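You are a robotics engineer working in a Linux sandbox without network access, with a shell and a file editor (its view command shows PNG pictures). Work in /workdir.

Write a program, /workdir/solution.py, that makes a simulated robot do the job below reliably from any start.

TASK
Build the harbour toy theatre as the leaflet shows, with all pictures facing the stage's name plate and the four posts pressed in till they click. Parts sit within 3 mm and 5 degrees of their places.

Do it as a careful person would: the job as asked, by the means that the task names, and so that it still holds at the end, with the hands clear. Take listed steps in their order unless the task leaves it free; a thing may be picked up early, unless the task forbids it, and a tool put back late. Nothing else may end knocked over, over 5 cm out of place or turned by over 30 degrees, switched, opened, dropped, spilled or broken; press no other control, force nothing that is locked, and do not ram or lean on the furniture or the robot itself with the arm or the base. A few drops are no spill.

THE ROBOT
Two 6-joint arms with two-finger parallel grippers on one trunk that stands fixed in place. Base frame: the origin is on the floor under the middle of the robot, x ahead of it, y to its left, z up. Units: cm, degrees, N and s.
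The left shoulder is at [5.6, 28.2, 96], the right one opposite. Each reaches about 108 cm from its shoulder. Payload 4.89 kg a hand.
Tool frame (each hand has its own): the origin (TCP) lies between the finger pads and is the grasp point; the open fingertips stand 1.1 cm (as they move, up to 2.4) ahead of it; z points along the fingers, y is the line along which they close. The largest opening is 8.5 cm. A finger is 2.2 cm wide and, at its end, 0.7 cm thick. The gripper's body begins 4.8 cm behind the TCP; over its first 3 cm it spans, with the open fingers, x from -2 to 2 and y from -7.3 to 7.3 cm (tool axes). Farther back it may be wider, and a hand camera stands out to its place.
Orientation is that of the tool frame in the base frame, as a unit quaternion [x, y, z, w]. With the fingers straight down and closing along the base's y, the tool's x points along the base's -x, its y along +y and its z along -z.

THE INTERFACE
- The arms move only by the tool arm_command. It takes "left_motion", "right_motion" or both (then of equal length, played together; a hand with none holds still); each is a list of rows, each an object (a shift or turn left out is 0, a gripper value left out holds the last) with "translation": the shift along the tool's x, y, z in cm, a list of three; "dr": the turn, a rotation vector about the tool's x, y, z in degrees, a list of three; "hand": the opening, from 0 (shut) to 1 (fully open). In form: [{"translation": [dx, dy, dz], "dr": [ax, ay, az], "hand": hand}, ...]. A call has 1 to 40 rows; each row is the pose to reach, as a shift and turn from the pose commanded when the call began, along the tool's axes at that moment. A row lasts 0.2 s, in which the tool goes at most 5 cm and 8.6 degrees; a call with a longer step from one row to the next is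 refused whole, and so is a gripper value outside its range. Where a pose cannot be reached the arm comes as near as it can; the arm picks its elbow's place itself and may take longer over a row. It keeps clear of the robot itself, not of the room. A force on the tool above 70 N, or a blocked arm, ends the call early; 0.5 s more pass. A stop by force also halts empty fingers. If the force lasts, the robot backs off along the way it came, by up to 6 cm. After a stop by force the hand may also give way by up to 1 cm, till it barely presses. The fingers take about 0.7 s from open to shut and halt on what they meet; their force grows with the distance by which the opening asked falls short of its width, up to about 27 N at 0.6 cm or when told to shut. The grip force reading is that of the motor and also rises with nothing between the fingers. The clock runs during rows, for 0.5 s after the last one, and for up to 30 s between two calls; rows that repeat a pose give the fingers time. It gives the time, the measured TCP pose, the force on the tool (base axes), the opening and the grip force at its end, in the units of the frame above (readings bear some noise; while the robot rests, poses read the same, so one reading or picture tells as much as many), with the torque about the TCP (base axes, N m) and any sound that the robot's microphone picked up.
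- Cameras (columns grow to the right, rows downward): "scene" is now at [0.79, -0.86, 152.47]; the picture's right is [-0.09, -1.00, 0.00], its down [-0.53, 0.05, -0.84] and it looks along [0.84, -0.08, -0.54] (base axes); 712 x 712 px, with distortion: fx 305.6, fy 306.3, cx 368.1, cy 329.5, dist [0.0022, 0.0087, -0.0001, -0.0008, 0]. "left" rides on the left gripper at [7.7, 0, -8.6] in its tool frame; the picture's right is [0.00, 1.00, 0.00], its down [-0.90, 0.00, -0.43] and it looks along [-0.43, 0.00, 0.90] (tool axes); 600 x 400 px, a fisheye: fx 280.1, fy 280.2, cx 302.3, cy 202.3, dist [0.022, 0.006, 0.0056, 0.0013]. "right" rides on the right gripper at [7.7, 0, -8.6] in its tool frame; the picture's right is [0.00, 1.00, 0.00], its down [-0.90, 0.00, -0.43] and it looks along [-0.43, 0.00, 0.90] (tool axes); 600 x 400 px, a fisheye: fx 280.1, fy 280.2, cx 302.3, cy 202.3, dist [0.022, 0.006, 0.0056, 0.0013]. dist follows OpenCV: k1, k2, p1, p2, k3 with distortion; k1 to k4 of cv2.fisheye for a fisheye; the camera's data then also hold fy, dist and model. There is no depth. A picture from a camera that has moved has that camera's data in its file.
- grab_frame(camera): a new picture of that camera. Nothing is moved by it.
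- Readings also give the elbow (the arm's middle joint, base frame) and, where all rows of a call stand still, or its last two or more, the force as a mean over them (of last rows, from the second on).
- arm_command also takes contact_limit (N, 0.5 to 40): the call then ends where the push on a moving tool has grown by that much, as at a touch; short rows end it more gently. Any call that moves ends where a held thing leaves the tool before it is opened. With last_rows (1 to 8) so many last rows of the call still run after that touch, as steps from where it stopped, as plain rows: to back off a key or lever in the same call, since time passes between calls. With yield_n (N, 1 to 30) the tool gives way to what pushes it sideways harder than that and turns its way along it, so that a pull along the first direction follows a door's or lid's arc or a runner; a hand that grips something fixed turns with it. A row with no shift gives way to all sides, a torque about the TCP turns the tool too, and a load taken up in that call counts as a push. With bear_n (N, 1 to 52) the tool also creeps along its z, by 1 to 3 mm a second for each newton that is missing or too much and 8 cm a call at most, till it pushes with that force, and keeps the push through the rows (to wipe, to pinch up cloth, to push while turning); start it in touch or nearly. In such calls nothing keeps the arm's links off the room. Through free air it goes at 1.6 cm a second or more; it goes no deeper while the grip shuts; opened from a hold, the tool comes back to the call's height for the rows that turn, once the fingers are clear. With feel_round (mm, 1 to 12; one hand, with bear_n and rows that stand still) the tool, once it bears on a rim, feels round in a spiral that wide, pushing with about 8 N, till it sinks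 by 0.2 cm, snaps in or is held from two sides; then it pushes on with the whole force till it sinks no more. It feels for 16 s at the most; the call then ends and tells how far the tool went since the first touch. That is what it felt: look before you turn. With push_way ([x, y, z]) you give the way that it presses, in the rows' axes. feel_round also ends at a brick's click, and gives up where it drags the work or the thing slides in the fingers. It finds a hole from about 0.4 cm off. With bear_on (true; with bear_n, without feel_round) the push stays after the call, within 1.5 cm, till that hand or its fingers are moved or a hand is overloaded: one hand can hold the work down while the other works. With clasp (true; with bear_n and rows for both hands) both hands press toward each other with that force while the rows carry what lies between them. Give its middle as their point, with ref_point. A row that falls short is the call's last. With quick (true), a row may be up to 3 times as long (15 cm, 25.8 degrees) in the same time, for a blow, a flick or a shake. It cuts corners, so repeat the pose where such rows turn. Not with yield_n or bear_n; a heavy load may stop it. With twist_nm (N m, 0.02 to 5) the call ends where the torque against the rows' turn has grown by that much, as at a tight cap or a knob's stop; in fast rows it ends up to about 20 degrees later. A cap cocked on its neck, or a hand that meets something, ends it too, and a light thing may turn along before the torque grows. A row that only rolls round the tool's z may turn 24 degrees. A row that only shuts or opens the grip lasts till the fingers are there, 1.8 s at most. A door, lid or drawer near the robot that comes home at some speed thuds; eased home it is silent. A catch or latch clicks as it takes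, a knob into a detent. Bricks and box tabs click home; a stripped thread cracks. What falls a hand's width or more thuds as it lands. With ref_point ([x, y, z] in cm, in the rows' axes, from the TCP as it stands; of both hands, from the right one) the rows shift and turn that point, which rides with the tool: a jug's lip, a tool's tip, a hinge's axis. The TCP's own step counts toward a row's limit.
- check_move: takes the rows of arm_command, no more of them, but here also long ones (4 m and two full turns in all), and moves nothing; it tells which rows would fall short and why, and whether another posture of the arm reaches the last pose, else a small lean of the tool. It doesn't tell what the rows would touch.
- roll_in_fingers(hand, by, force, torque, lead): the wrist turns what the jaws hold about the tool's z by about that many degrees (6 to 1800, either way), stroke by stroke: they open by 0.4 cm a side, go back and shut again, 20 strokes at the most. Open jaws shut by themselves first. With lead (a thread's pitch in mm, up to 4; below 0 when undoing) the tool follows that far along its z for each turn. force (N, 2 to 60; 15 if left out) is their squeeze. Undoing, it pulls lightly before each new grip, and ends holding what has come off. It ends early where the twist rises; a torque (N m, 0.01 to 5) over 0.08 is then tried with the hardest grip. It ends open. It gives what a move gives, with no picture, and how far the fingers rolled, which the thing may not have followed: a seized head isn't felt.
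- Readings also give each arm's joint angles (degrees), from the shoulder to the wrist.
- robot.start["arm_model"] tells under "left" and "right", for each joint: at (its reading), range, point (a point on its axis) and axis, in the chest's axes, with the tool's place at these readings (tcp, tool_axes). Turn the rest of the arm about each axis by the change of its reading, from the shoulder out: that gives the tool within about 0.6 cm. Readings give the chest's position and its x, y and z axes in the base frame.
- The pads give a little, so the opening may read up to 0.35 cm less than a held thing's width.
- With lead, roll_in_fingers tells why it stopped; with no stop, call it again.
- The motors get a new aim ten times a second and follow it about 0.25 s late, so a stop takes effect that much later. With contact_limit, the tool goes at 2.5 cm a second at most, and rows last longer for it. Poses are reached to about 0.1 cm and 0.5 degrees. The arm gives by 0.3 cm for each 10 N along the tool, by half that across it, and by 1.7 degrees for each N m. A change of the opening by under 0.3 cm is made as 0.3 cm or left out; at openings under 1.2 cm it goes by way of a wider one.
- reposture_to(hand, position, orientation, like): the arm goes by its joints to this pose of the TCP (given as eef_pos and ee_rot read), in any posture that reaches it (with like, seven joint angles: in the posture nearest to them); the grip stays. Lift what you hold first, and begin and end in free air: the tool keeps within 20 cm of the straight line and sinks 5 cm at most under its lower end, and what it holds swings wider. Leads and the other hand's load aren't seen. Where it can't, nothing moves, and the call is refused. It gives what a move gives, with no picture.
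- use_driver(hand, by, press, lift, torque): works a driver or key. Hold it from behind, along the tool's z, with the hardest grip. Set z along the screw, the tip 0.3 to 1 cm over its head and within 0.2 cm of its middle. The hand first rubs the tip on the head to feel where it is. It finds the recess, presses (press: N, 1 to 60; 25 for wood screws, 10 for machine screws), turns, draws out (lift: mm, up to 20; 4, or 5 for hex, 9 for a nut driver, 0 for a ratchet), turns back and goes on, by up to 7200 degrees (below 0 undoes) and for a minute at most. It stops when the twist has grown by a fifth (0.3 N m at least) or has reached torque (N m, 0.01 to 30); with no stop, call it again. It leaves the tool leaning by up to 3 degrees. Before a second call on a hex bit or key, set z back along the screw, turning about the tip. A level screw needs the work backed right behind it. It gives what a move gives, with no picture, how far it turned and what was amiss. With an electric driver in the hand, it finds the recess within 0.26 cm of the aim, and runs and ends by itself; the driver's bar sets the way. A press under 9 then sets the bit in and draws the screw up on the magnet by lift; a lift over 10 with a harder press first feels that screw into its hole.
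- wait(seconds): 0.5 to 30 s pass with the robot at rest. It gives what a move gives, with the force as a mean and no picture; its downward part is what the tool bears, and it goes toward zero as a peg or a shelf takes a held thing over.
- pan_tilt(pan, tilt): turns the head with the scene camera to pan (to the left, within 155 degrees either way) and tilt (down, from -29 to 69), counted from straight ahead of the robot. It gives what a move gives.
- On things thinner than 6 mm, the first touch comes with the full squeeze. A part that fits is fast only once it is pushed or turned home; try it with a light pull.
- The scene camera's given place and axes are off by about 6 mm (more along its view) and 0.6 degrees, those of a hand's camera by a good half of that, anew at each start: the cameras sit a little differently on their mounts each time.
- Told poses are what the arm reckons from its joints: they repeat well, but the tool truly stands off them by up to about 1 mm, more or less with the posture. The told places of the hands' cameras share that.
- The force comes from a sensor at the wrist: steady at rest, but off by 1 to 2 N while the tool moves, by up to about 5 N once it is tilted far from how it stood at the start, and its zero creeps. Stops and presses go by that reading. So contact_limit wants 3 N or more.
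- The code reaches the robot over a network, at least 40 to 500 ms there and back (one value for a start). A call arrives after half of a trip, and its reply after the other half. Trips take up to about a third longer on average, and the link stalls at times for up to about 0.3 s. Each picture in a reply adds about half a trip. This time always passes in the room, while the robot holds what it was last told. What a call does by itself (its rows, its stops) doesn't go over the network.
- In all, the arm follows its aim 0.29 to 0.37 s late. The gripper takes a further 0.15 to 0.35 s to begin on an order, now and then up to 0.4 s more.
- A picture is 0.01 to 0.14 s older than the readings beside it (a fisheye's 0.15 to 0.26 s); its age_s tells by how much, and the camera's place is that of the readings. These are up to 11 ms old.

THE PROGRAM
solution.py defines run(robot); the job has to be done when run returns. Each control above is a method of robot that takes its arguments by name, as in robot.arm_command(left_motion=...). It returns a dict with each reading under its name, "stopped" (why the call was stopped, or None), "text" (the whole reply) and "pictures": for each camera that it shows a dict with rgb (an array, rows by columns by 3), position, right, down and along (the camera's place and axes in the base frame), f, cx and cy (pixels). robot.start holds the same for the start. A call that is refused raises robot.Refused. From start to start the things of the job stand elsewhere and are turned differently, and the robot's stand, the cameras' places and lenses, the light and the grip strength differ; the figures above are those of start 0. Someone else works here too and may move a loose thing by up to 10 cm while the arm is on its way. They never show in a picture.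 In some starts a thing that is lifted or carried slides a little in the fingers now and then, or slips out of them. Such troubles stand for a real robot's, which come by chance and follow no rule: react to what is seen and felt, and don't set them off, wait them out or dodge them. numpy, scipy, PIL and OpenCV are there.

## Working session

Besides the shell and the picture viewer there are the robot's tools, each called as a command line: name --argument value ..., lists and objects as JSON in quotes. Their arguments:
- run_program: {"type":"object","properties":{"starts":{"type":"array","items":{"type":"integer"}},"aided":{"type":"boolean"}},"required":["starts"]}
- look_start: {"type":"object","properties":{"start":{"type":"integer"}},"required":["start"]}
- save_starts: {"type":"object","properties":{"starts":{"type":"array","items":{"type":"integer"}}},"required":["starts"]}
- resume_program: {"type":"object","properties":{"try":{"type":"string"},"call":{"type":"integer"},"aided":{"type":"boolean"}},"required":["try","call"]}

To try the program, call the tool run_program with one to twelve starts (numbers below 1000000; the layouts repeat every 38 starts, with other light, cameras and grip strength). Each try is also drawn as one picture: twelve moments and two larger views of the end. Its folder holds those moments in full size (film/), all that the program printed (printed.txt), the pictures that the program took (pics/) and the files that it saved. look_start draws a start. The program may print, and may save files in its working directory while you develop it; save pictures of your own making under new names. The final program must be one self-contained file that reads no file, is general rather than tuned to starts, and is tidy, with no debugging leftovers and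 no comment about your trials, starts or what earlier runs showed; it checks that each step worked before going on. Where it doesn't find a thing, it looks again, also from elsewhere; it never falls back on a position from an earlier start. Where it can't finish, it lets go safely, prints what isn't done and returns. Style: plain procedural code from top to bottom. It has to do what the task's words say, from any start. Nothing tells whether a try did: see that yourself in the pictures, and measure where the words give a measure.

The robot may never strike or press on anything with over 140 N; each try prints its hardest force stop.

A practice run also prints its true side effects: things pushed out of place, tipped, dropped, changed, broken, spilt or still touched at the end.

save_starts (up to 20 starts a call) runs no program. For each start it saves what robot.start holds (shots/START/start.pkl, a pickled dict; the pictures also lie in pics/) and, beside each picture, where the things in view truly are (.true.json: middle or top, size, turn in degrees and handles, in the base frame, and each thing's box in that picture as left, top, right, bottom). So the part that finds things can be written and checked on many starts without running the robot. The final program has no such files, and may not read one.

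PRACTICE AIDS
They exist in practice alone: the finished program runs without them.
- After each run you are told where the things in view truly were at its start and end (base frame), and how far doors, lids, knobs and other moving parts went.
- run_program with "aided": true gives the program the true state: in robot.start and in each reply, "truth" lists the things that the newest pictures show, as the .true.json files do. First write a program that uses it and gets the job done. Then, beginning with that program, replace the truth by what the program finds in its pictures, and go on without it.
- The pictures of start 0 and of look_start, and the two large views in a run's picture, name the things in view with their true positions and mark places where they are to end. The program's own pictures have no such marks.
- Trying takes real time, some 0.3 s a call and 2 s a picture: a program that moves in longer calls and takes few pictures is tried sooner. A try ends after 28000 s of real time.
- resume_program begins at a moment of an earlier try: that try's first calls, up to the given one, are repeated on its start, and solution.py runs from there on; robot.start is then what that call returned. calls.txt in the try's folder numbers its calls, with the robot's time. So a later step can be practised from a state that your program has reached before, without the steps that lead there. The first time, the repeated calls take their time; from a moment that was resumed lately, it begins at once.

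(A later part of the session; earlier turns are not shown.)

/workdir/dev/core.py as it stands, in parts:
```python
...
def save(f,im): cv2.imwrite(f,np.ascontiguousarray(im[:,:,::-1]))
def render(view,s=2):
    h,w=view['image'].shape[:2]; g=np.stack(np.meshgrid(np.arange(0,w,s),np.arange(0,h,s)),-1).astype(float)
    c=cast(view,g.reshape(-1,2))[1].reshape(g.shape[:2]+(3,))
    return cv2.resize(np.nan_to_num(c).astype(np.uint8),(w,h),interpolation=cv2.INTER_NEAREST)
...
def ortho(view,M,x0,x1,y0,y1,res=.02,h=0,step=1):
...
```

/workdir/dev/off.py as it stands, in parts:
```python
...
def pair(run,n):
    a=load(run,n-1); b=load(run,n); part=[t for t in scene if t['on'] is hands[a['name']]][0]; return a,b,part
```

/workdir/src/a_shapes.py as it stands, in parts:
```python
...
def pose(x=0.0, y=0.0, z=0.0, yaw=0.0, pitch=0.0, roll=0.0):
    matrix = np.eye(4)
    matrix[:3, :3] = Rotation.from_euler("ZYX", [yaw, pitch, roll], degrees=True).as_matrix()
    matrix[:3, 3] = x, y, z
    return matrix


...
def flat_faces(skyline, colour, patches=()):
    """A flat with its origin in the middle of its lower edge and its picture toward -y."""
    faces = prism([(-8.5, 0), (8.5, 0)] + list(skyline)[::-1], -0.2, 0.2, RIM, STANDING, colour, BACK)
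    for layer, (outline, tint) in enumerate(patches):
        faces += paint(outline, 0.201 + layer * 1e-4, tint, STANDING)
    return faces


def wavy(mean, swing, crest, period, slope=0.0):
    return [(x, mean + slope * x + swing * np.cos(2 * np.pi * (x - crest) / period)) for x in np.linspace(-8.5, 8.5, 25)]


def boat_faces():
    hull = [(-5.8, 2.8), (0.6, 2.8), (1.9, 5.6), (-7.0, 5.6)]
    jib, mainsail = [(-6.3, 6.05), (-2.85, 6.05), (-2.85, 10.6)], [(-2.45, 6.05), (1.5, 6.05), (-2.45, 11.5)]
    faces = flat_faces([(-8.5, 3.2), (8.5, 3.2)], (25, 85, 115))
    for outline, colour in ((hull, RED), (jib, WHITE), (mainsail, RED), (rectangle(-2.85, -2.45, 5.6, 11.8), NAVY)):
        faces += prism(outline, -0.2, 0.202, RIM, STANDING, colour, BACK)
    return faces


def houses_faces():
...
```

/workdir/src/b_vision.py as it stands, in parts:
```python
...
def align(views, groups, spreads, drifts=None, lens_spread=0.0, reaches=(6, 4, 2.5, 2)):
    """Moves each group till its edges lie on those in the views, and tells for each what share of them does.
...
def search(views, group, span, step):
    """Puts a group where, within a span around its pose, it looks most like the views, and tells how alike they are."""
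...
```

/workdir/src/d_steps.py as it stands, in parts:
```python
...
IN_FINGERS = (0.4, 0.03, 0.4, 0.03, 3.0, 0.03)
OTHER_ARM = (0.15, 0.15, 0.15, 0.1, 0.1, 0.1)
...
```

```bash
cd /workdir && cat src/d_steps.py
```

```text
# ---------------------------------------------------------------- finding things

ON_TABLE = (1.0, 1.0, 0.15, 0.15, 0.15, 3.0)
IN_FINGERS = (0.4, 0.03, 0.4, 0.03, 3.0, 0.03)
OTHER_ARM = (0.15, 0.15, 0.15, 0.1, 0.1, 0.1)
LENS_SPREAD = np.array([0.35, 0.35, 0.35, 0.35, 0.35, 0.35, 0.6, 1.5, 1.5, 1.0])

FLATS = {
    "low wave": (flat_faces(wavy(3.85, 0.55, 1.45, 5.6), (22, 100, 90)), (-4.2, 3.0)),
    "sailing boat": (boat_faces(), (-2.6, 8.4)),
    "high wave": (flat_faces(wavy(5.55, 0.6, 0.75, 7.0, 0.085), (25, 50, 125)), (0.7, 4.2)),
    "harbour houses": (houses_faces(), (2.0, 7.2)),
    "lighthouse hill": (lighthouse_faces(), (-5.7, 11.3)),
    "night sky": (flat_faces([(-8.5, 15.6), (8.5, 15.6)], (42, 33, 80), [(disc(4.25, 13.2, 1.3), (185, 165, 70))]), (0, 13.0)),
}
PACKING = ["high wave", "low wave", "harbour houses", "sailing boat", "lighthouse hill", "night sky"]


def named(name):
    return next(thing for thing in scene if thing["name"] == name)


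def with_load(thing):
    return [thing] + load_of(thing)


def upright(where, z):
    return pose(*where[:2, 3], z, bearing(where[:, 0]))


def refit(views, group, spread, searches, drifts=None):
    """Fits a group from its known pose and from each search's best guess, keeps the best fit, and tells its share."""
    start, fits = group[0]["pose"], []
    for span_and_step in [None] + list(searches):
        put(group[0], start)
        for view in views:
            view["drift"] = np.zeros(6)
        if span_and_step:
            search(views, group, *span_and_step)
        share = align(views, [group], [spread], drifts)[0]
        fits.append((share - 0.03 * bool(span_and_step), group[0]["pose"]))
    share, best = max(fits, key=lambda fit: fit[0])
    put(group[0], best)
    return share


def lay_out_kit():
    """Enters the kit's things in the scene, at first guesses of their places."""
    add_thing("stage", stage_faces(), pose(82, -2, TABLE_Z + STAGE_HEIGHT), z=TABLE_Z + STAGE_HEIGHT)
    holder = add_thing("holder", holder_faces(), pose(86, 25, TABLE_Z, -90), z=TABLE_Z)
    for place, name in enumerate(PACKING):
        add_thing(name, FLATS[name][0], holder["pose"] @ pose(0, 3.5 * (place - 2.5), 0.6), holder)
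    tray = add_thing("tray", tray_faces(), pose(86, -33, TABLE_Z, -90), z=TABLE_Z)
    contents = [(f"post {n + 1}", post_faces(), 6 * n - 9, -10) for n in range(4)]
    contents += [(f"rail {n + 1}", bar_faces(15, HOLE_Y, NAVY), 4 * n - 2, 5 * n - 4.6) for n in range(2)]
    contents += [("plain beam", bar_faces(25, HOLE_X, WOOD), 0, 5.4), ("sunburst beam", sunburst_faces(), 0, 10.4)]
    for name, faces, x, y in contents:
        add_thing(name, faces, tray["pose"] @ pose(x, y, 0.4), tray)


def survey(things):
    """Finds big things on the table with the head's camera."""
    for side in SIDES:
        park(side)
    note(robot.pan_tilt(pan=0, tilt=42))
    view = look("scene")
    for thing in things:
        turn = 90 if thing["name"] == "stage" else 45
        if search([view], with_load(thing), (25, 25, 0, 0, 0, turn), 2.0) < 0.4:
            raise Trouble(f"the {thing['name']} isn't to be seen")


def sight(views, base, drifts=None):
    """Finds the stage, holder or tray anew, in case it was moved; tells whether it showed well."""
    known = base["pose"]
    put(base, upright(known, base["z"]))
    group = [base] if base["name"] == "stage" else with_load(base)
    if refit(views, group, ON_TABLE, [((12, 12, 0, 0, 0, 25), 1.2)], drifts) > 0.3:
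        return True
    put(base, known)
    return False


def overlook(side, base):
    """Looks down on the stage, holder or tray, from other places too if need be."""
    for yaw, distance in ((0, 32), (40, 40), (-40, 40)):
        tool = aimed(base["pose"][:3, 3], yaw + bearing(from_shoulder(side, base["pose"][:3, 3])), distance, 8)
        travel(side, at_height(tool, max(tool[2, 3], CLEAR_Z)), 8.5)
        view = look(side)
        if sight([view], base):
            return view
    raise Trouble(f"the {base['name']} isn't where it was seen")


# ---------------------------------------------------------------- bringing things within reach

def footprint(thing):
    """Points round a thing's outline on the table."""
    points = carried(thing["pose"], thing["points"])
    return points[points[:, 2] < points[:, 2].min() + 0.3][::3, :2]


def gap_to(points, thing, shift=(0, 0)):
    """The least distance of points from a thing's outline on the table; below 0 where they lie inside it."""
    local = (points - shift - thing["pose"][:2, 3]) @ thing["pose"][:2, :2]
    beyond = np.abs(local) - thing["points"].max(0)[:2]
    return (np.linalg.norm(beyond.clip(0), axis=-1) + beyond.max(-1).clip(None, 0)).min()


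def slide(side, base, spot, height, goal):
    """Presses the open fingers on a spot of the stage or holder and slides it till its middle is at the goal."""
    for _ in range(4):
        point = carried(base["pose"], spot)
        point[2] = TABLE_Z + height + fingertips(8.5)
        yaw = bearing(from_shoulder(side, point) if base["name"] == "stage" else base["pose"][:, 1])
        tool = within_reach(side, raised(fingers_down(point, yaw), 4), 1.5)
        travel(side, tool, 8.5)
        before = base["pose"]
        if sight([look(side)], base) and np.abs(between(before, base["pose"])[:2]).max() < 1.5:
            break
        overlook(side, base)
    glide(side, raised(tool, -6), contact_limit=8)
    touch = tool_of(side)
    shift = np.r_[goal - base["pose"][:2, 3], 0]
    pressed = raised(touch, -0.7)
    count = int(np.linalg.norm(shift) / 1.5) + 2
    command(side, [pressed] + [pose(*shift * (n + 1) / count) @ pressed for n in range(count)])
    put(base, pose(*(tool_of(side) - touch)[:2, 3]) @ base["pose"])
    glide(side, raised(tool_of(side), 5))
    overlook(side, base)


def work_spot(stage):
    """A place near the robot to which the stage can slide straight, clear of the holder and the tray."""
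    holder, tray, outline = named("holder"), named("tray"), footprint(stage)
    spots = []
    for goal in itertools.product(np.arange(57.0, 68), np.arange(-14.0, 11)):
        shift = goal - stage["pose"][:2, 3]
        on_way = min(gap_to(outline + shift * np.linspace(0.15, 1, 10)[:, None, None], thing) for thing in (holder, tray))
        at_end = min(gap_to(outline + shift, holder, holder_pull()), gap_to(outline + shift, tray))
        spots.append((np.hypot(goal[0] - 64, goal[1] + 3) + 6 * max(1 - on_way, 0) + 4 * max(3 - at_end, 0), goal))
    return np.array(min(spots)[1])


def holder_pull():
    """How far the holder has to come toward the left shoulder for the hand to reach its last flat."""
    holder = named("holder")
    point = carried(holder["pose"], (0, 8.75, 18.5))
    lack = 0.8 - spare_reach("left", fingers_down(point, 0))
    return max(lack, 0) * 1.05 * level(bearing(from_shoulder("left", point)) + 180)[:2]


def fetch_stage():
    stage = named("stage")
    for _ in range(3):
        goal = work_spot(stage)
        away = stage["pose"][:2, 3] - goal
        if np.linalg.norm(away) < 2.5:
            return
        toward = -unit(np.r_[away, 0]) @ stage["pose"][:3, :3]
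        slide("left", stage, 2.0 * toward, STAGE_HEIGHT, goal)
    raise Trouble("the stage doesn't slide within reach")


def calibrate(side):
    """Fits the hand camera's mount and lens to views of the stage from several ways."""
    stage, views = named("stage"), []
    overlook(side, stage)
    for yaw, lean, roll, ahead in ((-85, 0, 0, 10), (-85, -20, 0, 25), (-60, 25, 0, 5), (0, 0, 30, 15), (0, 25, 0, 15),
                                   (0, 0, -30, 15), (60, 25, 0, 5), (85, -20, 0, 25), (85, 0, 0, 10)):
        tools = (aimed(stage["pose"][:3, 3], yaw - 20 * SIDES[side], away, lean, roll, ahead) for away in range(24, 60))
        move(side, next(tool for tool in tools if tool[2, 3] > CLEAR_Z - 1))
        views.append(look(side))
    share = align(views, [[stage]], [ON_TABLE], None, LENS_SPREAD, (10, 8, 6, 4, 2.5, 2))[0]
    if share < 0.8:
        raise Trouble(f"the {side} camera doesn't calibrate")


def plate_contrast(view, stage):
    """By how much the middle of the stage's front is paler than the bare wood at its ends."""
    def yellowness(xs):
        points = carried(stage["pose"], [(x, -7.5, z) for x in xs for z in (-0.5, -0.65, -0.8)])
        return np.median(tones(sample(view["image"], project(view, points)[None])[0])[:, 2])

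    ends, middle = np.arange(6.2, 8.2, 0.2), np.arange(0, 5.3, 0.2)
    return np.mean([yellowness(sign * ends) - yellowness(sign * middle) for sign in (-1, 1)])


def find_name_plate():
    """Looks closely at the stage's near side, and turns its model so that the name plate is in front."""
    stage = named("stage")
    if stage["pose"][0, 1] < 0:
        put(stage, stage["pose"] @ pose(yaw=180))
    outward = np.clip(wrapped(bearing(-stage["pose"][:, 1]), 180), 115, 245)
    side = "left" if outward < 180 else "right"
    tool = fingers_down((0, 0, 0), outward - 180, 22)
    tool[:3, 3] = carried(stage["pose"], (0, -7.5, 10.5)) + 13 * level(outward) - tool[:3, :3] @ CAMERA_IN_TOOL
    travel(side, tool, 8.5)
    view = look(side)
    if not sight([view], stage):
        raise Trouble("the stage isn't where it was seen")
    if plate_contrast(view, stage) < 0.15:
        put(stage, stage["pose"] @ pose(yaw=180))
    park(side)


# ---------------------------------------------------------------- taking and placing parts

def highest(things):
    return max(carried(thing["pose"], thing["points"])[:, 2].max() for thing in things)


def watch(side, point, facing):
    """Holds a hand's camera beside a point, as squarely to the facing as its side of the table allows."""
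    def squareness(angle):
        cosine = np.cos(np.radians(angle - facing))
        return abs(cosine) + 0.1 * cosine - 0.002 * abs(abs(angle) - 115)

    angle = max(SIDES[side] * np.arange(70, 146, 5), key=squareness)
    tool = fingers_down((0, 0, 0), angle - 180, 45)
    tool[:3, 3] = np.r_[point[:2], CLEAR_Z + 3] + 30 * level(angle) - tool[:3, :3] @ CAMERA_IN_TOOL
    travel(side, tool, 8.5)


def spot_part(view, part):
    """Finds the holder or tray in a view, and a part in it."""
    if not sight([view], part["on"]):
        return False
    if part["kind"] == "bar":
        return refit([view], [part], (1, 1, 0.05, 0.1, 0.1, 3), [((8, 4, 0, 0, 0, 25), 0.7)]) > 0.4
    align([view], [[part]], [(0.1, 0.05, 0.03, 0.7, 0.7 if part["kind"] == "post" else 0.1, 0.2)], reaches=(4, 2.5, 2))
    return True


def take(side, part, opening):
    """Grips a part where it stands, after a look from above and a last one from close by."""
    grip = part["grip"]
    near = np.abs(part["points"][:, 0] - grip[0, 3]) < 1.5
    over = part["points"][near, 2].max() - grip[2, 3] + fingertips(0) + 1.2
    for close in (False, True):
        for _ in range(4):
            before = part["pose"]
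            if close:
                move(side, raised(before @ grip, over), contact_limit=10)
            else:
                travel(side, at_height(before @ grip, CLEAR_Z + 1), opening)
            if not spot_part(look(side), part):
                overlook(side, part["on"])
            elif np.abs(between(before, part["pose"])[:2]).max() < 1.0:
                break
        else:
            raise Trouble(f"the {part['name']} isn't to be seen")
    tool = within_reach(side, part["pose"] @ grip, 0.3)
    move(side, raised(tool, over - 0.3))
    glide(side, tool, contact_limit=8)
    if tool_of(side)[2, 3] > tool[2, 3] + 0.5:
        raise Trouble(f"the fingers met something above the {part['name']}")
    set_opening(side, 0)
    part["from"], part["on"] = part["on"], hands[side]
    put(part, tool_of(side) @ np.linalg.inv(grip))
    check_hold(side, part)


def check_hold(side, part):
    if abs(readings[side + "_width"] - part["width"]) > 0.25:
        raise Trouble(f"the {part['name']} isn't in the fingers")


def measure(side, part):
    """Fits the stage and the held part to pictures from both hands."""
    check_hold(side, part)
    stage, views = named("stage"), [look(side), look(OTHER[side])]
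    drifts = [np.zeros(6), OTHER_ARM]
    if not sight(views, stage, drifts):
        raise Trouble("the stage isn't where it was seen")
    squared = tool_of(side) @ np.linalg.inv(part["grip"])
    put(part, squared @ offsets(between(squared, part["pose"]) * (1, 0, 1, 0, 1, 0)))
    refit(views, [part], IN_FINGERS, [((1.5, 0, 1.5, 0, 15, 0), 0.4)], drifts)
    if align(views, [[stage], [part]], [ON_TABLE, IN_FINGERS], drifts, reaches=(3, 2))[1] < 0.3:
        raise Trouble(f"the {part['name']} isn't to be seen in the fingers")


def tool_for(side, part, height):
    """The tool's pose that holds the part that high over its seat."""
    return named("stage")["pose"] @ raised(part["seat"], height) @ np.linalg.solve(part["pose"], tool_of(side))


def off_seat(part):
    return between(named("stage")["pose"] @ part["seat"], part["pose"])


def carry(side, part):
    """Lifts the held part clear and brings it over its seat."""
    stage, source = named("stage"), part["from"]
    ahead = [other for other in load_of(source) if between(part["pose"], other["pose"])[1] < -1]
    move(side, raised(tool_of(side), 2.0), pace=0.4)
    check_hold(side, part)
    if part["kind"] == "flat":
        move(side, raised(tool_of(side), max(highest(ahead + [source]) + 1.5 - part["pose"][2, 3], 0)))
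        move(side, pose(*-12 * source["pose"][:3, 1]) @ tool_of(side))
    floor = max(highest(with_load(stage) + ahead) + 1.5, part["pose"][2, 3])
    move(side, raised(tool_of(side), floor - part["pose"][2, 3]))
    check_hold(side, part)
    move(side, tool_for(side, part, floor - (stage["pose"] @ part["seat"])[2, 3]))


def upward_force(side):
    return readings[side + "_mean force"][2]


def start_in(side, part):
    """Feeds the held part into the mouth of its seat, feeling about if it catches; tells whether it went in."""
    move(side, tool_for(side, part, part["depth"] + 0.3))
    above, idle = tool_of(side), upward_force(side)
    command(side, [raised(above, -drop) for drop in (0.2, 0.4, 0.55, 0.7, 0.8, 0.8, 0.8, 0.8)])
    if upward_force(side) - idle > 4:
        pressed, axes = tool_of(side), named("stage")["pose"][:3, :2]
        path = [0.3 * min(n / 8, 1) * axes @ level(45 * n)[:2] for n in range(1, 17)] + [np.zeros(3)] * 3
        command(side, [pose(*shift) @ pressed for shift in path])
    return upward_force(side) - idle < 6


def ease(side):
    """Takes back the push that the arm's give still holds."""
    for _ in range(3):
        if upward_force(side) > 4:
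            command(side, [raised(tool_of(side), GIVE * upward_force(side))] * 4)


def push_home(side, part):
    """Pushes the held part down into its seat; tells whether it is in."""
    glide(side, raised(tool_of(side), -off_seat(part)[2] - 0.2), pace=0.2)
    if part["kind"] == "post":
        for _ in range(16):
            if not clicked() and upward_force(side) < 52:
                command(side, [raised(tool_of(side), -0.3)] * 5)
        ease(side)
        return clicked()
    ease(side)
    measure(side, part)
    miss = off_seat(part)
    ends = np.abs(part["points"][:, 0]).max()
    return abs(miss[1]) < 0.3 and miss[2] + ends * np.radians(abs(miss[4])) < 0.6


def clicked():
    return any("snap" in sound or "click" in sound for sound in sounds)


def place(side, part):
    """Sets the held part into its seat and lets go once it is in."""
    measure(side, part)
    sounds.clear()
    for _ in range(4):
        move(side, tool_for(side, part, part["depth"] + 0.8), contact_limit=10)
        measure(side, part)
        if start_in(side, part) and push_home(side, part):
            break
        glide(side, raised(tool_of(side), part["depth"] + 1.5 - off_seat(part)[2]), pace=0.4)
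        measure(side, part)
    else:
        raise Trouble(f"the {part['name']} doesn't go into its place")
    set_opening(side, part["width"] + 1.0)
    part["on"] = named("stage")
    put(part, part["on"]["pose"] @ part["seat"])
    move(side, raised(tool_of(side), 5), pace=0.5)


def install(side, part, opening):
    """Takes a part and sets it into its seat while the other hand's camera watches."""
    stage = named("stage")
    take(side, part, opening)
    goal = stage["pose"] @ part["seat"]
    watch(OTHER[side], (goal @ part["grip"])[:3, 3], bearing(-goal[:, 1]))
    carry(side, part)
    place(side, part)


def easiest(side, ways):
    """Of several (seat, grip) pairs the one that turns the wrist least at the stage."""
    return min(ways, key=lambda way: abs(wrist_turn(side, named("stage")["pose"] @ way[0] @ way[1])))


def set_flat(slot, name):
    flat, (x, height) = named(name), FLATS[name][1]
    seat = pose(0, (slot - 2.5) * SLOT_PITCH, -SLOT_DEPTH)
    seat, grip = easiest("left", [(seat, fingers_down((x, 0, height + fingertips(0)), yaw)) for yaw in (0, 180)])
    flat.update(kind="flat", seat=seat, grip=grip, width=0.4, depth=SLOT_DEPTH)
    install("left", flat, 1.5)


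def set_post(name, x, y):
    post, grip = named(name), fingers_down((0, 0, 14.3), 0)
    seat = pose(x, y, -PEG_LENGTH, 180 if x > 0 else 0)
    if abs(wrist_turn("right", named("stage")["pose"] @ seat @ grip)) > 155:
        seat = seat @ pose(yaw=180)
    post.update(kind="post", seat=seat, grip=grip, width=1.6, depth=PEG_LENGTH)
    install("right", post, 3.5)


def set_bar(name, seat):
    bar, depth = named(name), POST_LENGTH - PEG_LENGTH - seat[2, 3]
    if name == "sunburst beam":
        ways = [(seat, fingers_down((0, -0.65, 2.0 + fingertips(0)), yaw)) for yaw in (0, 180)]
        width = 0.4
    else:
        ways = [(seat @ pose(yaw=yaw), fingers_down((0, 0, 0.1 + fingertips(2)), 0)) for yaw in (0, 180)]
        width = 2.0
    seat, grip = easiest("right", ways)
    bar.update(kind="bar", seat=seat, grip=grip, width=width, depth=depth)
    install("right", bar, width + 1.4)


def start_up(the_robot):
    global robot
    robot = the_robot
    note(robot.start)
    lay_out_kit()
    survey([named(name) for name in ("holder", "tray", "stage")])
    overlook("right", named("tray"))
    park("right")
    overlook("left", named("holder"))
    overlook("left", named("stage"))
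    fetch_stage()
    for side in SIDES:
        calibrate(side)
        park(side)
    find_name_plate()


def pull_holder():
    holder = named("holder")
    holder["home"] = holder["pose"][:2, 3]
    for _ in range(3):
        pull = holder_pull()
        if np.linalg.norm(pull) < 0.3:
            return
        slide("left", holder, (0, -4, 0), 1.9, holder["pose"][:2, 3] + pull + 0.7 * unit(pull))


def return_holder():
    holder = named("holder")
    for _ in range(3):
        if np.linalg.norm(holder["home"] - holder["pose"][:2, 3]) < 1.5:
            return
        slide("left", holder, (0, 0, 0), 1.9, holder["home"])


def steps():
    stage, tray = named("stage"), named("tray")
    out = [(set_flat, slot, name) for slot, name in enumerate(FLATS)]
    out.insert(4, (pull_holder,))
    out += [(return_holder,), (park, "left")]
    holes = sorted(itertools.product((-HOLE_X, HOLE_X), (-HOLE_Y, HOLE_Y)),
                   key=lambda hole: -np.linalg.norm(carried(stage["pose"], (*hole, 0)) - tray["pose"][:3, 3]))
    out += [(set_post, f"post {n + 1}", *hole) for n, hole in enumerate(holes)]
    out += [(set_bar, f"rail {n + 1}", pose(x, 0, POST_BODY, 90)) for n, x in enumerate((-HOLE_X, HOLE_X))]
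    out += [(set_bar, "sunburst beam", pose(0, -HOLE_Y, POST_BODY + BAR_HEIGHT)),
            (set_bar, "plain beam", pose(0, HOLE_Y, POST_BODY + BAR_HEIGHT))]
    return out + [(park, "left"), (park, "right")]
```

```bash
cd /workdir && cat dev/dbg.py dev/x1.py dev/res.sh dev/build.sh dev/off.py dev/rep.py; ls runs | tail -20
```

```text
# ======================= development wrapper =======================
import pickle as _pk, time as _tm, os as _os, traceback as _tb
np.set_printoptions(suppress=True,precision=2,linewidth=220)
_D={'n':0,'truth':{}}
_os.makedirs('v',exist_ok=True); _os.makedirs('ck',exist_ok=True)
_L=open('log.txt','w')
def L(*a): print(f"[{_D['n']:3d}]",*a,file=_L,flush=True)
def P(*a): L(*a); print(f"[{_D['n']:3d}]",*a)
def _e(M): return np.r_[M[:3,3],Rotation.from_matrix(M[:3,:3]).as_euler('ZYX',degrees=True)]
def _truth(ts):
    if isinstance(ts,dict): ts=ts.get('things',[])
    if not ts: return
    _D['now']=ts
    for t in ts:
        old=_D['truth'].setdefault(t['name'],[]); c=np.array(t['centre'])
        d=min([np.linalg.norm(c-np.array(o['centre']))+abs(t['tilt']-o['tilt'])/10 for o in old] or [0])
        inhand=min(np.linalg.norm(c-tool_of(s)[:3,3]) if readings.get(s+'_width',9)<2.2 else 99 for s in SIDES)<11
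        if d>1.0 and not inhand: L('TRUTHMOVE',t['name'],t['centre'],t['yaw'],t['tilt'],'by',round(d,1))
        old.append(t); del old[:-(4 if 'post' in t['name'] else 2 if 'rail' in t['name'] else 1)]
class _Rec:
    def __init__(s,r): s.r=r; s.start=r.start; s.Refused=r.Refused
    def __getattr__(s,k):
        def f(**kw):
            _D['n']+=1; out=getattr(s.r,k)(**kw)
            _truth(out.get('truth') or [])
            if k!='grab_frame':
                h='right' if 'right_motion' in kw else 'left'
                extra=[l for l in out['text'].split('\n') if not l.startswith(('left_','right_','time:','chest','head pan','left joints allow','right joints allow','stopped in'))]
                o={a:b for a,b in kw.items() if 'motion' not in a}
                if k!='arm_command' or o or extra or out['stopped'] or _D.get('all'):
                    L(k,h[0],o,out.get(h+'_eef_pos'),'F',out.get(h+'_mean force',out.get(h+'_wrist_force')),'w',out.get(h+'_width'),(out['stopped'] or '')[:75],' | '.join(extra)[:400])
            return out
        return f
def _state():
    return {'scene':scene,'lenses':lenses,'hands':hands,'readings':{k:v for k,v in readings.items() if k not in('pictures',)},'n':_D['n']}
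def checkpoint(tag,extra=None):
    _pk.dump({**_state(),'extra':extra},open(f"ck/{_D['n']:03d}_{tag.replace(' ','_')}.pkl",'wb')); L('CHECKPOINT',tag,'time',readings.get('time'),'cpu',round(_tm.process_time()))
def restore(path,the_robot):
    global robot
    lay_out_kit(); M={t['name']:t for t in scene}
    S=_pk.load(open(path,'rb')); scene[:]=S['scene']
    for t in scene: t.update({k:M[t['name']][k] for k in ('faces','points','spans')})
    lenses.update(S['lenses']); hands.update(S['hands']); readings.update(S['readings']); _D['n']=S['n']; robot=_Rec(the_robot)
    return S['extra']
_look=look
def look(name):
    v=_look(name); v['n']=_D['n']
    light=lambda t:{k:(x if k!='on' else (x or {}).get('name','hand' if x else None)) for k,x in t.items() if k not in('faces','points','spans')}
    _pk.dump({'name':name,'picture':v['picture'],'readings':_state()['readings'],'truth':_D.get('now'),'lenses':lenses,'scene':[light(t) for t in scene]},open(f"v/{_D['n']:03d}.pkl",'wb'))
    return v
def _wrap(name,show):
    f=globals()[name]
    def g(*a,**k):
        r=f(*a,**k); L(name,str(show(r,*a,**k)).replace("array","")); return r
    globals()[name]=g
_wrap('search',lambda r,views,group,*a:(group[0]['name'],round(float(r),2),_e(group[0]['pose'])))
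_wrap('align',lambda r,views,groups,*a,**k:([v['n'] for v in views],[(g[0]['name'],_e(g[0]['pose'])) for g in groups],r))
RESUME=None
_D['all']=1
_wrap('search',lambda r,views,group,*a:(group[0]['name'],round(float(r),2),_e(group[0]['pose'])))
_wrap('align',lambda r,views,groups,*a,**k:([v['n'] for v in views],[(g[0]['name'],_e(g[0]['pose'])) for g in groups],r))
_wrap('work_spot',lambda r,s:r)
_wrap('plate_contrast',lambda r,v,s:(round(float(r),3),v['n']))
_wrap('measure',lambda r,side,part:('MEAS',part['name'],'off',off_seat(part),'inhand',between(tool_of(side)@np.linalg.inv(part['grip']),part['pose'])))
for _n in ('start_in','push_home'): _wrap(_n,lambda r,side,part:(bool(r),part['name'],'off',off_seat(part),'F',readings[side+'_mean force']))
_place=place
def place(side,part):
    _place(side,part); look(side); look(OTHER[side]); L('PLACED',part['name'])
def run(r):
    try:
        first=0
        if RESUME: first=restore(RESUME,r)
        else:
            start_up(_Rec(r)); P('stage',_e(named('stage')['pose'])[:4])
        for i,(f,*a) in list(enumerate(steps()))[first:]:
            checkpoint(f'{i}_{f.__name__}',i); f(*a)
        P('DONE')
    except Exception as e: L(_tb.format_exc()); P(repr(e)[:200]); look('scene'); look('left'); look('right')
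#!/bin/bash
# usage: res.sh <try> <call> [x-file]   builds a debug solution that resumes from that checkpoint
cd /workdir
f=$(ls runs/$1/ck/$(printf %03d $2)_* | tail -1)
sed "s#^RESUME=None#RESUME='/workdir/$f'#" ${3:-dev/x1.py} > dev/_x.py
dev/build.sh dev/_x.py; echo $f
#!/bin/bash
cd /workdir
cat src/a_shapes.py src/b_vision.py src/c_motion.py src/d_steps.py > solution.py
[ -f src/e_run.py ] && cat src/e_run.py >> solution.py
if [ -n "$1" ]; then cat dev/dbg.py "$1" >> solution.py; fi
mkdir -p /tmp/chk && (cd /tmp/chk && python3 -c "import runpy; runpy.run_path('/workdir/solution.py')") && wc -l solution.py
# offline access to the real sources plus recorded looks
import sys,pickle,json,time,glob,os
for _f in ('a_shapes','b_vision','c_motion','d_steps'): exec(open(f'/workdir/src/{_f}.py').read())
_c=open('/workdir/dev/core.py').read()
exec(_c[_c.index('np.set_printoptions'):_c.index("FL={")]); exec(_c[_c.index('def ortho'):])
def E(M): return np.r_[M[:3,3],Rotation.from_matrix(M[:3,:3]).as_euler('ZYX',degrees=True)]
def load(run,n,setscene=True):
    D=pickle.load(open(f'/workdir/runs/{run}/v/{n:03d}.pkl','rb'))
    lenses.update(D['lenses']); readings.update(D['readings'])
    for s in SIDES:
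        t=pose(*readings[s+'_eef_pos']); t[:3,:3]=Rotation.from_quat(readings[s+'_ee_rot']).as_matrix(); hands[s]['pose']=t
    if setscene:
        scene.clear(); lay_out_kit()
        for t in D['scene']:
            m=[x for x in scene if x['name']==t['name']]
            if m: m[0].update({k:v for k,v in t.items() if k not in('on','from')})
        for t in D['scene']:
            m=[x for x in scene if x['name']==t['name']]
            if m: m[0]['on']=None if t['on'] is None else hands['left' if t.get('kind')=='flat' else 'right'] if t['on']=='hand' else named(t['on'])
    g=[{**shape(gripper_faces(readings[s+'_width']),10),'pose':tool_of(s)} for s in SIDES]
    v=make_view(D['name'],D['picture'],g); v['n']=n
    return v
TN={'post':'post','rail':'rail','plain':'plain','sunb':'sunburst','low ':'low wave','high':'high wave','sail':'sailing','harb':'harbour','ligh':'lighthouse','nigh':'night','stag':'stage','hold':'holder','tray':'tray'}
def centre(t): return carried(t['pose'],(t['points'].min(0)+t['points'].max(0))/2)
def truth(run,n,t):
    D=pickle.load(open(f'/workdir/runs/{run}/v/{n:03d}.pkl','rb')); key=[v for k,v in TN.items() if t['name'].startswith(k)][0]
    c=[x for x in D['truth'] or [] if key in x['name']]
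    return min(c,key=lambda x:np.linalg.norm(centre(t)-x['centre'])) if c else None
def pair(run,n):
    a=load(run,n-1); b=load(run,n); part=[t for t in scene if t['on'] is hands[a['name']]][0]; return a,b,part
import sys,re,glob,numpy as np
np.set_printoptions(suppress=True,precision=2,linewidth=200)
for f in sorted(glob.glob(f'runs/{sys.argv[1]}_*/log.txt'),key=lambda f:int(re.search(r'start(\d+)',f)[1])):
    print(f); seen={}; tries={}
    for l in open(f):
        m=re.search(r"\[\s*(\d+)\] measure \('MEAS', '(.*?)', 'off', \(\[(.*?)\]\), 'inhand', \(\[(.*?)\]\)",l)
        if m:
            ih=np.array(m[4].split(','),float); p=seen.get(m[2],np.zeros(6)); seen[m[2]]=ih
            if np.abs(ih-p)[[0,2]].max()>.45 or abs(ih-p)[4]>2: print('  ',m[1],m[2],'inhand',ih,'off',m[3])
        m=re.search(r"\] (start_in|push_home) \((\w+), '(.*?)'",l)
        if m and m[2]=='False': print('  ',l.strip()[:150])
        if 'stopped in' in l and 'left the tool' in l and 'w 8.5' not in l or 'thud' in l or 'Trouble(' in l and l[0]=='[': print('  ',l.strip()[:170])
008_start16
009_start0
009_start2
010_start0
011_start0
012_start0
013_start0
013_start2
014_start2
015_start2
016_start2
017_start2
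018_start0
018_start1
018_start3
018_start4
018_start5
018_start6
018_start7
018_start8
```

```bash
cd /workdir && ls runs/018_start8 && grep -n -B12 -A6 "thud" runs/018_start8/log.txt | cut -c1-260 | head -40; grep -n -B12 -A3 "thud" runs/018_start5/log.txt | cut -c1-260 | head -40; sed -n 130,141p runs/018_start8/calls.txt | cut -c1-250
```

```text
calls.txt
ck
film
film.png
log.txt
pics
printed.txt
solution.py
v
298-[129] align ([129], [('high wave', ([  77.29,   30.95,   74.84, -103.35,   -0.5 ,   -0.36]))], ([0.37]))
299-[129] align ([129], [('high wave', ([  77.29,   30.95,   74.84, -103.35,   -0.5 ,   -0.36]))], ([0.37]))
300-[130] arm_command l {} [77.19, 30.25, 84.4] F [0.23, 0.73, -0.13] w 1.39  
301-[131] arm_command l {'contact_limit': 8} [77.2, 30.32, 81.51] F [0.12, 0.54, 0.71] w 1.39  
302-[132] arm_command l {} [77.2, 30.32, 81.52] F [0.19, 0.54, 0.76] w 0.41  
303-[133] arm_command r {} [63.97, -20.34, 99.36] F [-2.09, -0.13, 1.61] w 8.52  
304-[134] arm_command l {} [77.2, 30.31, 83.46] F [-0.17, 0.6, -0.35] w 0.41  
305-[135] arm_command l {} [77.21, 30.3, 84.33] F [-0.17, 0.09, -0.36] w 0.41  
306-[136] TRUTHMOVE high wave flat [65.6, 33.9, 80.9] -103.0 1 by 12.1
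307-[136] arm_command l {} [65.48, 33.09, 84.37] F [0.14, 0.09, 0.13] w 0.41  
308-[137] arm_command l {} [65.51, 33.11, 94.87] F [0.38, 0.21, -0.11] w 0.41  
309-[138] TRUTHMOVE high wave flat [67.8, 15.2, 74.2] -140.0 90 by 34.4
310:[138] arm_command l {} [64.45, 9.28, 94.85] F [0.4, 1.4, 0.7] w 0.0 stopped in row 10 (left hand): the held thing left the tool; the commanded  heard: thud
311-[138] Traceback (most recent call last):
312-  File "solution.py", line 1162, in run
313-    checkpoint(f'{i}_{f.__name__}',i); f(*a)
314-                                       ~^^^^
315-  File "solution.py", line 1013, in set_flat
316-    install("left", flat, 1.5)
972-[362] search ('rail 1', 0.93, ([ 80.61, -29.08,  74.48, -86.19,   0.07,   0.09]))
973-[362] search ('rail 1', 0.93, ([ 80.61, -29.08,  74.48, -86.19,   0.07,   0.09]))
974-[362] align ([362], [('rail 1', ([ 80.61, -29.09,  74.44, -86.27,   0.09,   0.09]))], ([0.88]))
975-[362] align ([362], [('rail 1', ([ 80.61, -29.09,  74.44, -86.27,   0.09,   0.09]))], ([0.88]))
976-[363] arm_command r {} [80.65, -29.11, 78.66] F [-0.36, -0.62, -0.07] w 3.45  
977-[364] arm_command r {'contact_limit': 8} [80.68, -29.12, 77.25] F [-0.53, -1.49, 3.26] w 3.45 stopped in row 4 (right hand): the force on the tool changed by as much as  
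978-[365] arm_command r {} [80.67, -29.12, 77.28] F [-0.5, -1.41, 0.88] w 2.0  
979-[366] arm_command l {} [60.17, 13.87, 99.35] F [0.42, 0.93, -3.2] w 8.52  
980-[367] arm_command r {} [80.63, -29.09, 79.24] F [-0.32, -1.46, 0.3] w 2.0  
981-[368] TRUTHMOVE blue side rail [80.7, -29.1, 94.5] 94.0 0 by 17.7
982-[368] arm_command r {} [80.6, -29.09, 96.92] F [-0.79, -1.57, 0.36] w 2.0  
983-[369] TRUTHMOVE blue side rail [67.0, -10.4, 75.2] -155.0 133 by 38.3
984:[369] arm_command r {} [67.25, -16.28, 96.82] F [0.1, -1.7, 0.2] w 0.0 stopped in row 20 (right hand): the held thing left the tool; the commanded heard: thud
985-[369] Traceback (most recent call last):
986-  File "solution.py", line 1162, in run
987-    checkpoint(f'{i}_{f.__name__}',i); f(*a)
130 297.6 s arm_command
131 300.0 s arm_command
132 302.3 s arm_command
133 304.2 s arm_command
134 306.0 s arm_command
135 307.6 s arm_command
136 310.1 s arm_command
137 312.4 s arm_command
138 314.9 s arm_command
139 315.2 s grab_frame
140 315.5 s grab_frame
141 315.8 s grab_frame
```

```bash
cd /workdir && cat dev/core.py | cut -c1-220
```

```text
import sys,pickle,json,time,glob
exec(open('/workdir/src/a_shapes.py').read()); exec(open('/workdir/src/b_vision.py').read())
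np.set_printoptions(suppress=True,precision=2,linewidth=200)
def save(f,im): cv2.imwrite(f,np.ascontiguousarray(im[:,:,::-1]))
def render(view,s=2):
    h,w=view['image'].shape[:2]; g=np.stack(np.meshgrid(np.arange(0,w,s),np.arange(0,h,s)),-1).astype(float)
    c=cast(view,g.reshape(-1,2))[1].reshape(g.shape[:2]+(3,))
    return cv2.resize(np.nan_to_num(c).astype(np.uint8),(w,h),interpolation=cv2.INTER_NEAREST)
def overlay(view,groups,z=2,box=None):
    im=cv2.resize(view['picture']['rgb'],None,fx=z,fy=z,interpolation=cv2.INTER_CUBIC)
    for g in groups:
        l,s,st,w=visible_edges(view,g)
        if not len(l): continue
        F=g[0]['pose']; px,n,_=edge_normals(view,carried(F,l),s@F[:3,:3].T); m,c=match_edges(view,px,n,st,2)
        for p,mm,cc in zip(px,m,c):
            q=((p+.5)*z-.5)*16; cv2.circle(im,(int(q[0]),int(q[1])),16,(0,255,0) if abs(mm)<1 and cc>.5 else (255,255,0) if abs(mm)<1 and cc>0 else (255,0,255),-1,cv2.LINE_AA,4)
    return im if box is None else im[box[1]*z:box[3]*z,box[0]*z:box[2]*z]
FL={'low wave':flat_faces(wavy(3.85,.55,1.45,5.6),(22,100,90)),'sailing boat':boat_faces(),'high wave':flat_faces(wavy(5.55,.6,.75,7,.085),(25,50,125)),
'harbour houses':houses_faces(),'lighthouse hill':lighthouse_faces(),'night sky':flat_faces([(-8.5,15.6),(8.5,15.6)],(42,33,80),[(disc(4.25,13.2,1.3),(185,165,70))])}
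ORDER=['high wave','low wave','harbour houses','sailing boat','lighthouse hill','night sky']
def world():
    scene.clear()
    st=add_thing('stage',stage_faces(),pose(82,-2,76))
    H=pose(86,25,74,-90); ho=add_thing('holder',holder_faces(),H)
    for i,n in enumerate(ORDER): add_thing(n,FL[n],H@pose(0,-8.75+3.5*i,.6),ho)
    T=pose(86,-33,74,-90); tr=add_thing('tray',tray_faces(),T)
    for x in (-9,-3,3,9): add_thing('post',post_faces(),T@pose(x,-10,.4),tr)
    for n,f,x,y in (('rail',bar_faces(15,HOLE_Y,NAVY),-2,-4.6),('rail',bar_faces(15,HOLE_Y,NAVY),2,.4),('beam',bar_faces(25,HOLE_X,WOOD),0,5.4),('sun',sunburst_faces(),0,10.4)): add_thing(n,f,T@pose(x,y,.4),tr)
    return st,ho,tr
def grippers(r):
    out=[]
    for h in ('left','right'):
        M=np.eye(4); M[:3,:3]=Rotation.from_quat(r[h+'_ee_rot']).as_matrix(); M[:3,3]=r[h+'_eef_pos']
        out.append({**shape(gripper_faces(r[h+'_width']),5),'pose':M})
    return out
def ortho(view,M,x0,x1,y0,y1,res=.02,h=0,step=1):
    xs=np.arange(x0,x1,res); ys=np.arange(y1,y0,-res); G=np.stack([*np.meshgrid(xs,ys),np.full((len(ys),len(xs)),h)],-1)
    im=sample(view['image'],project(view,carried(M,G))).clip(0,255).astype(np.uint8); ov=im.copy()
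    for x in np.arange(np.ceil(x0),x1,step): cv2.line(ov,(int((x-x0)/res),0),(int((x-x0)/res),len(ys)),(255,255,255),1)
    for y in np.arange(np.ceil(y0),y1,step): cv2.line(ov,(0,int((y1-y)/res)),(len(xs),int((y1-y)/res)),(255,255,255),1)
    im=cv2.addWeighted(im,.75,ov,.25,0)
    for x in np.arange(np.ceil(x0/2)*2,x1,2): cv2.putText(im,f'{x:.0f}',(int((x-x0)/res)-5,len(ys)-3),0,.4,(255,255,0),1)
    for y in np.arange(np.ceil(y0/2)*2,y1,2): cv2.putText(im,f'{y:.0f}',(0,int((y1-y)/res)+4),0,.4,(255,255,0),1)
    return im
```

```bash
cd /workdir && python3 - <<'EOF'
import re
def sub(path, old, new, count=1):
    s=open(path).read(); assert old in s, old; open(path,'w').write(s.replace(old,new,count))
A='src/a_shapes.py'; D='src/d_steps.py'
sub(A,'''def boat_faces():''','''def lines_below(skyline, drops, colour):
    """Painted lines that follow a skyline."""
    return [([(x, z - drop - 0.12) for x, z in skyline] + [(x, z - drop + 0.12) for x, z in skyline[::-1]], colour)
            for drop in drops]


def wave_faces(skyline, colour, drops, foam):
    return flat_faces(skyline, colour, lines_below(skyline, drops, foam))


def boat_faces():''')
sub(D,'''    "low wave": (flat_faces(wavy(3.85, 0.55, 1.45, 5.6), (22, 100, 90)), (-4.2, 3.0)),
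    "sailing boat": (boat_faces(), (-2.6, 8.4)),
    "high wave": (flat_faces(wavy(5.55, 0.6, 0.75, 7.0, 0.085), (25, 50, 125)), (0.7, 4.2)),
    "harbour houses": (houses_faces(), (2.0, 7.2)),''','''    "low wave": (wave_faces(wavy(3.85, 0.55, 1.45, 5.6), (22, 100, 90), (0.35, 1.15, 1.95), (120, 150, 135)), (-4.2, 2.6)),
    "sailing boat": (boat_faces(), (-2.6, 8.4)),
    "high wave": (wave_faces(wavy(5.55, 0.6, 0.75, 7.0, 0.085), (25, 50, 125), (0.4, 1.2, 2.0, 2.8), (110, 120, 150)), (3.5, 2.6)),
    "harbour houses": (houses_faces(), (2.0, 5.8)),''')
sub(D,"(0, 13.0)),","(0, 11.2)),")
EOF
cat > dev/t7.py <<'EOF'
exec(open('/workdir/dev/off.py').read())
import re
ims=[]
for run in ('018_start6','018_start3'):
  for name in ('low wave','high wave','lighthouse hill'):
    ns=[int(m[1]) for l in open(f'/workdir/runs/{run}/log.txt') for m in [re.search(r"\[\s*(\d+)\] measure \('MEAS', '"+name,l)] if m]
    a,b,part=pair(run,ns[0])
    align([a,b],[[part]],[IN_FINGERS],[np.zeros(6),OTHER_ARM])
    o=ortho(b,part['pose']@pose(roll=90),-9,9,0,11,res=.035,h=.2,step=100)
    r=dict(b); r['image']=render(b,1).astype(np.float32)
    ims.append(np.hstack([o,ortho(r,part['pose']@pose(roll=90),-9,9,0,11,res=.035,h=.2,step=100)]))
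save('/workdir/dev/o.png',np.hstack([np.vstack(ims[:3]),np.vstack(ims[3:])]))
EOF
python3 dev/t7.py
```

```text
(no output)
```

View /workdir/dev/o.png

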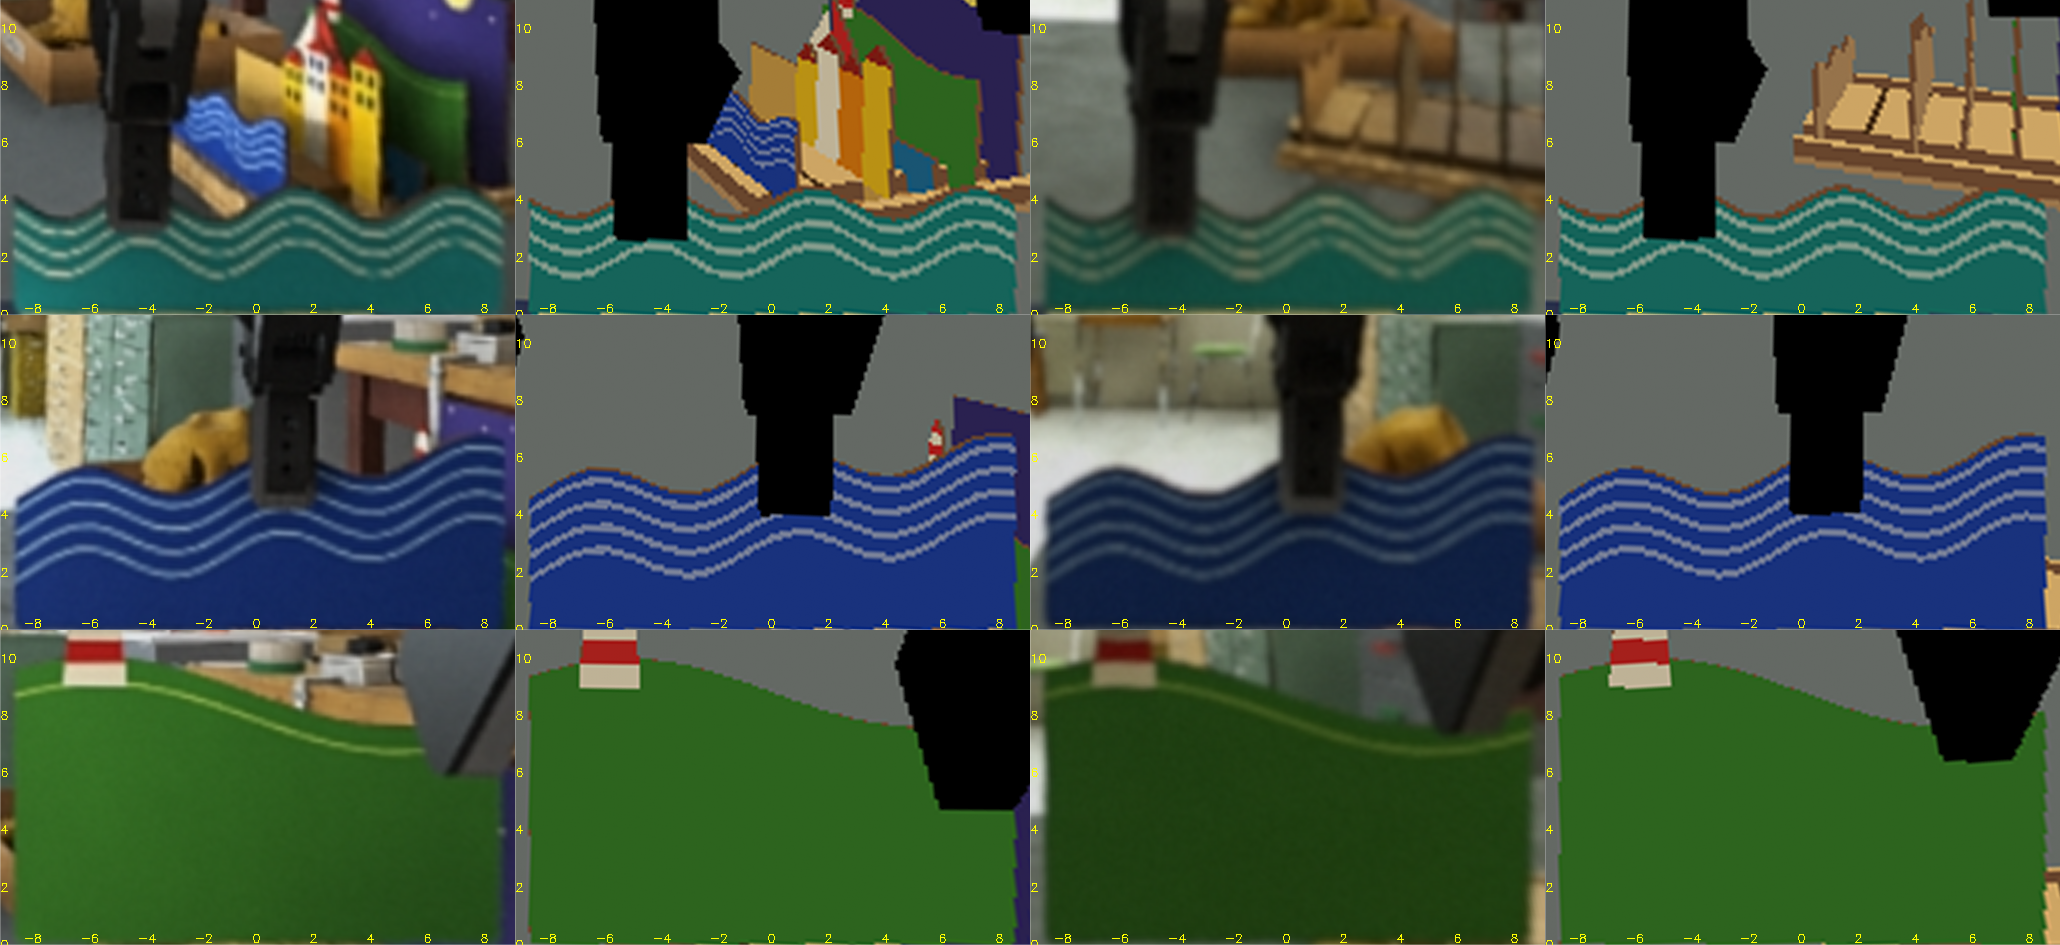

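```bash
cd /workdir && cat > dev/t7.py <<'EOF'
exec(open('/workdir/dev/off.py').read())
import re
ims=[]
for run in ('018_start7','018_start3'):
  for name in ('sunburst beam',):
    ns=[int(m[1]) for l in open(f'/workdir/runs/{run}/log.txt') for m in [re.search(r"\[\s*(\d+)\] measure \('MEAS', '"+name,l)] if m]
    print(ns)
    for n in ns[:2]:
        a,b,part=pair(run,n)
        print(align([a,b],[[part]],[IN_FINGERS],[np.zeros(6),OTHER_ARM]))
        o=ortho(b,part['pose']@pose(roll=90),-13,13,-1,6,res=.03,h=.85,step=100)
        r=dict(b); r['image']=render(b,1).astype(np.float32)
        ims.append(np.hstack([o,ortho(r,part['pose']@pose(roll=90),-13,13,-1,6,res=.03,h=.85,step=100)]))
save('/workdir/dev/o.png',np.vstack(ims))
EOF
python3 dev/t7.py; ls shots/0 shots/0/pics
```

```text
[439, 442, 448]
[0.51]
[0.54]
[425, 428, 434]
[0.49]
[0.47]
shots/0:
pics
start.pkl

shots/0/pics:
000_left.json
000_left.png
000_left.true.json
000_right.json
000_right.png
000_right.true.json
000_scene.json
000_scene.png
000_scene.true.json
```

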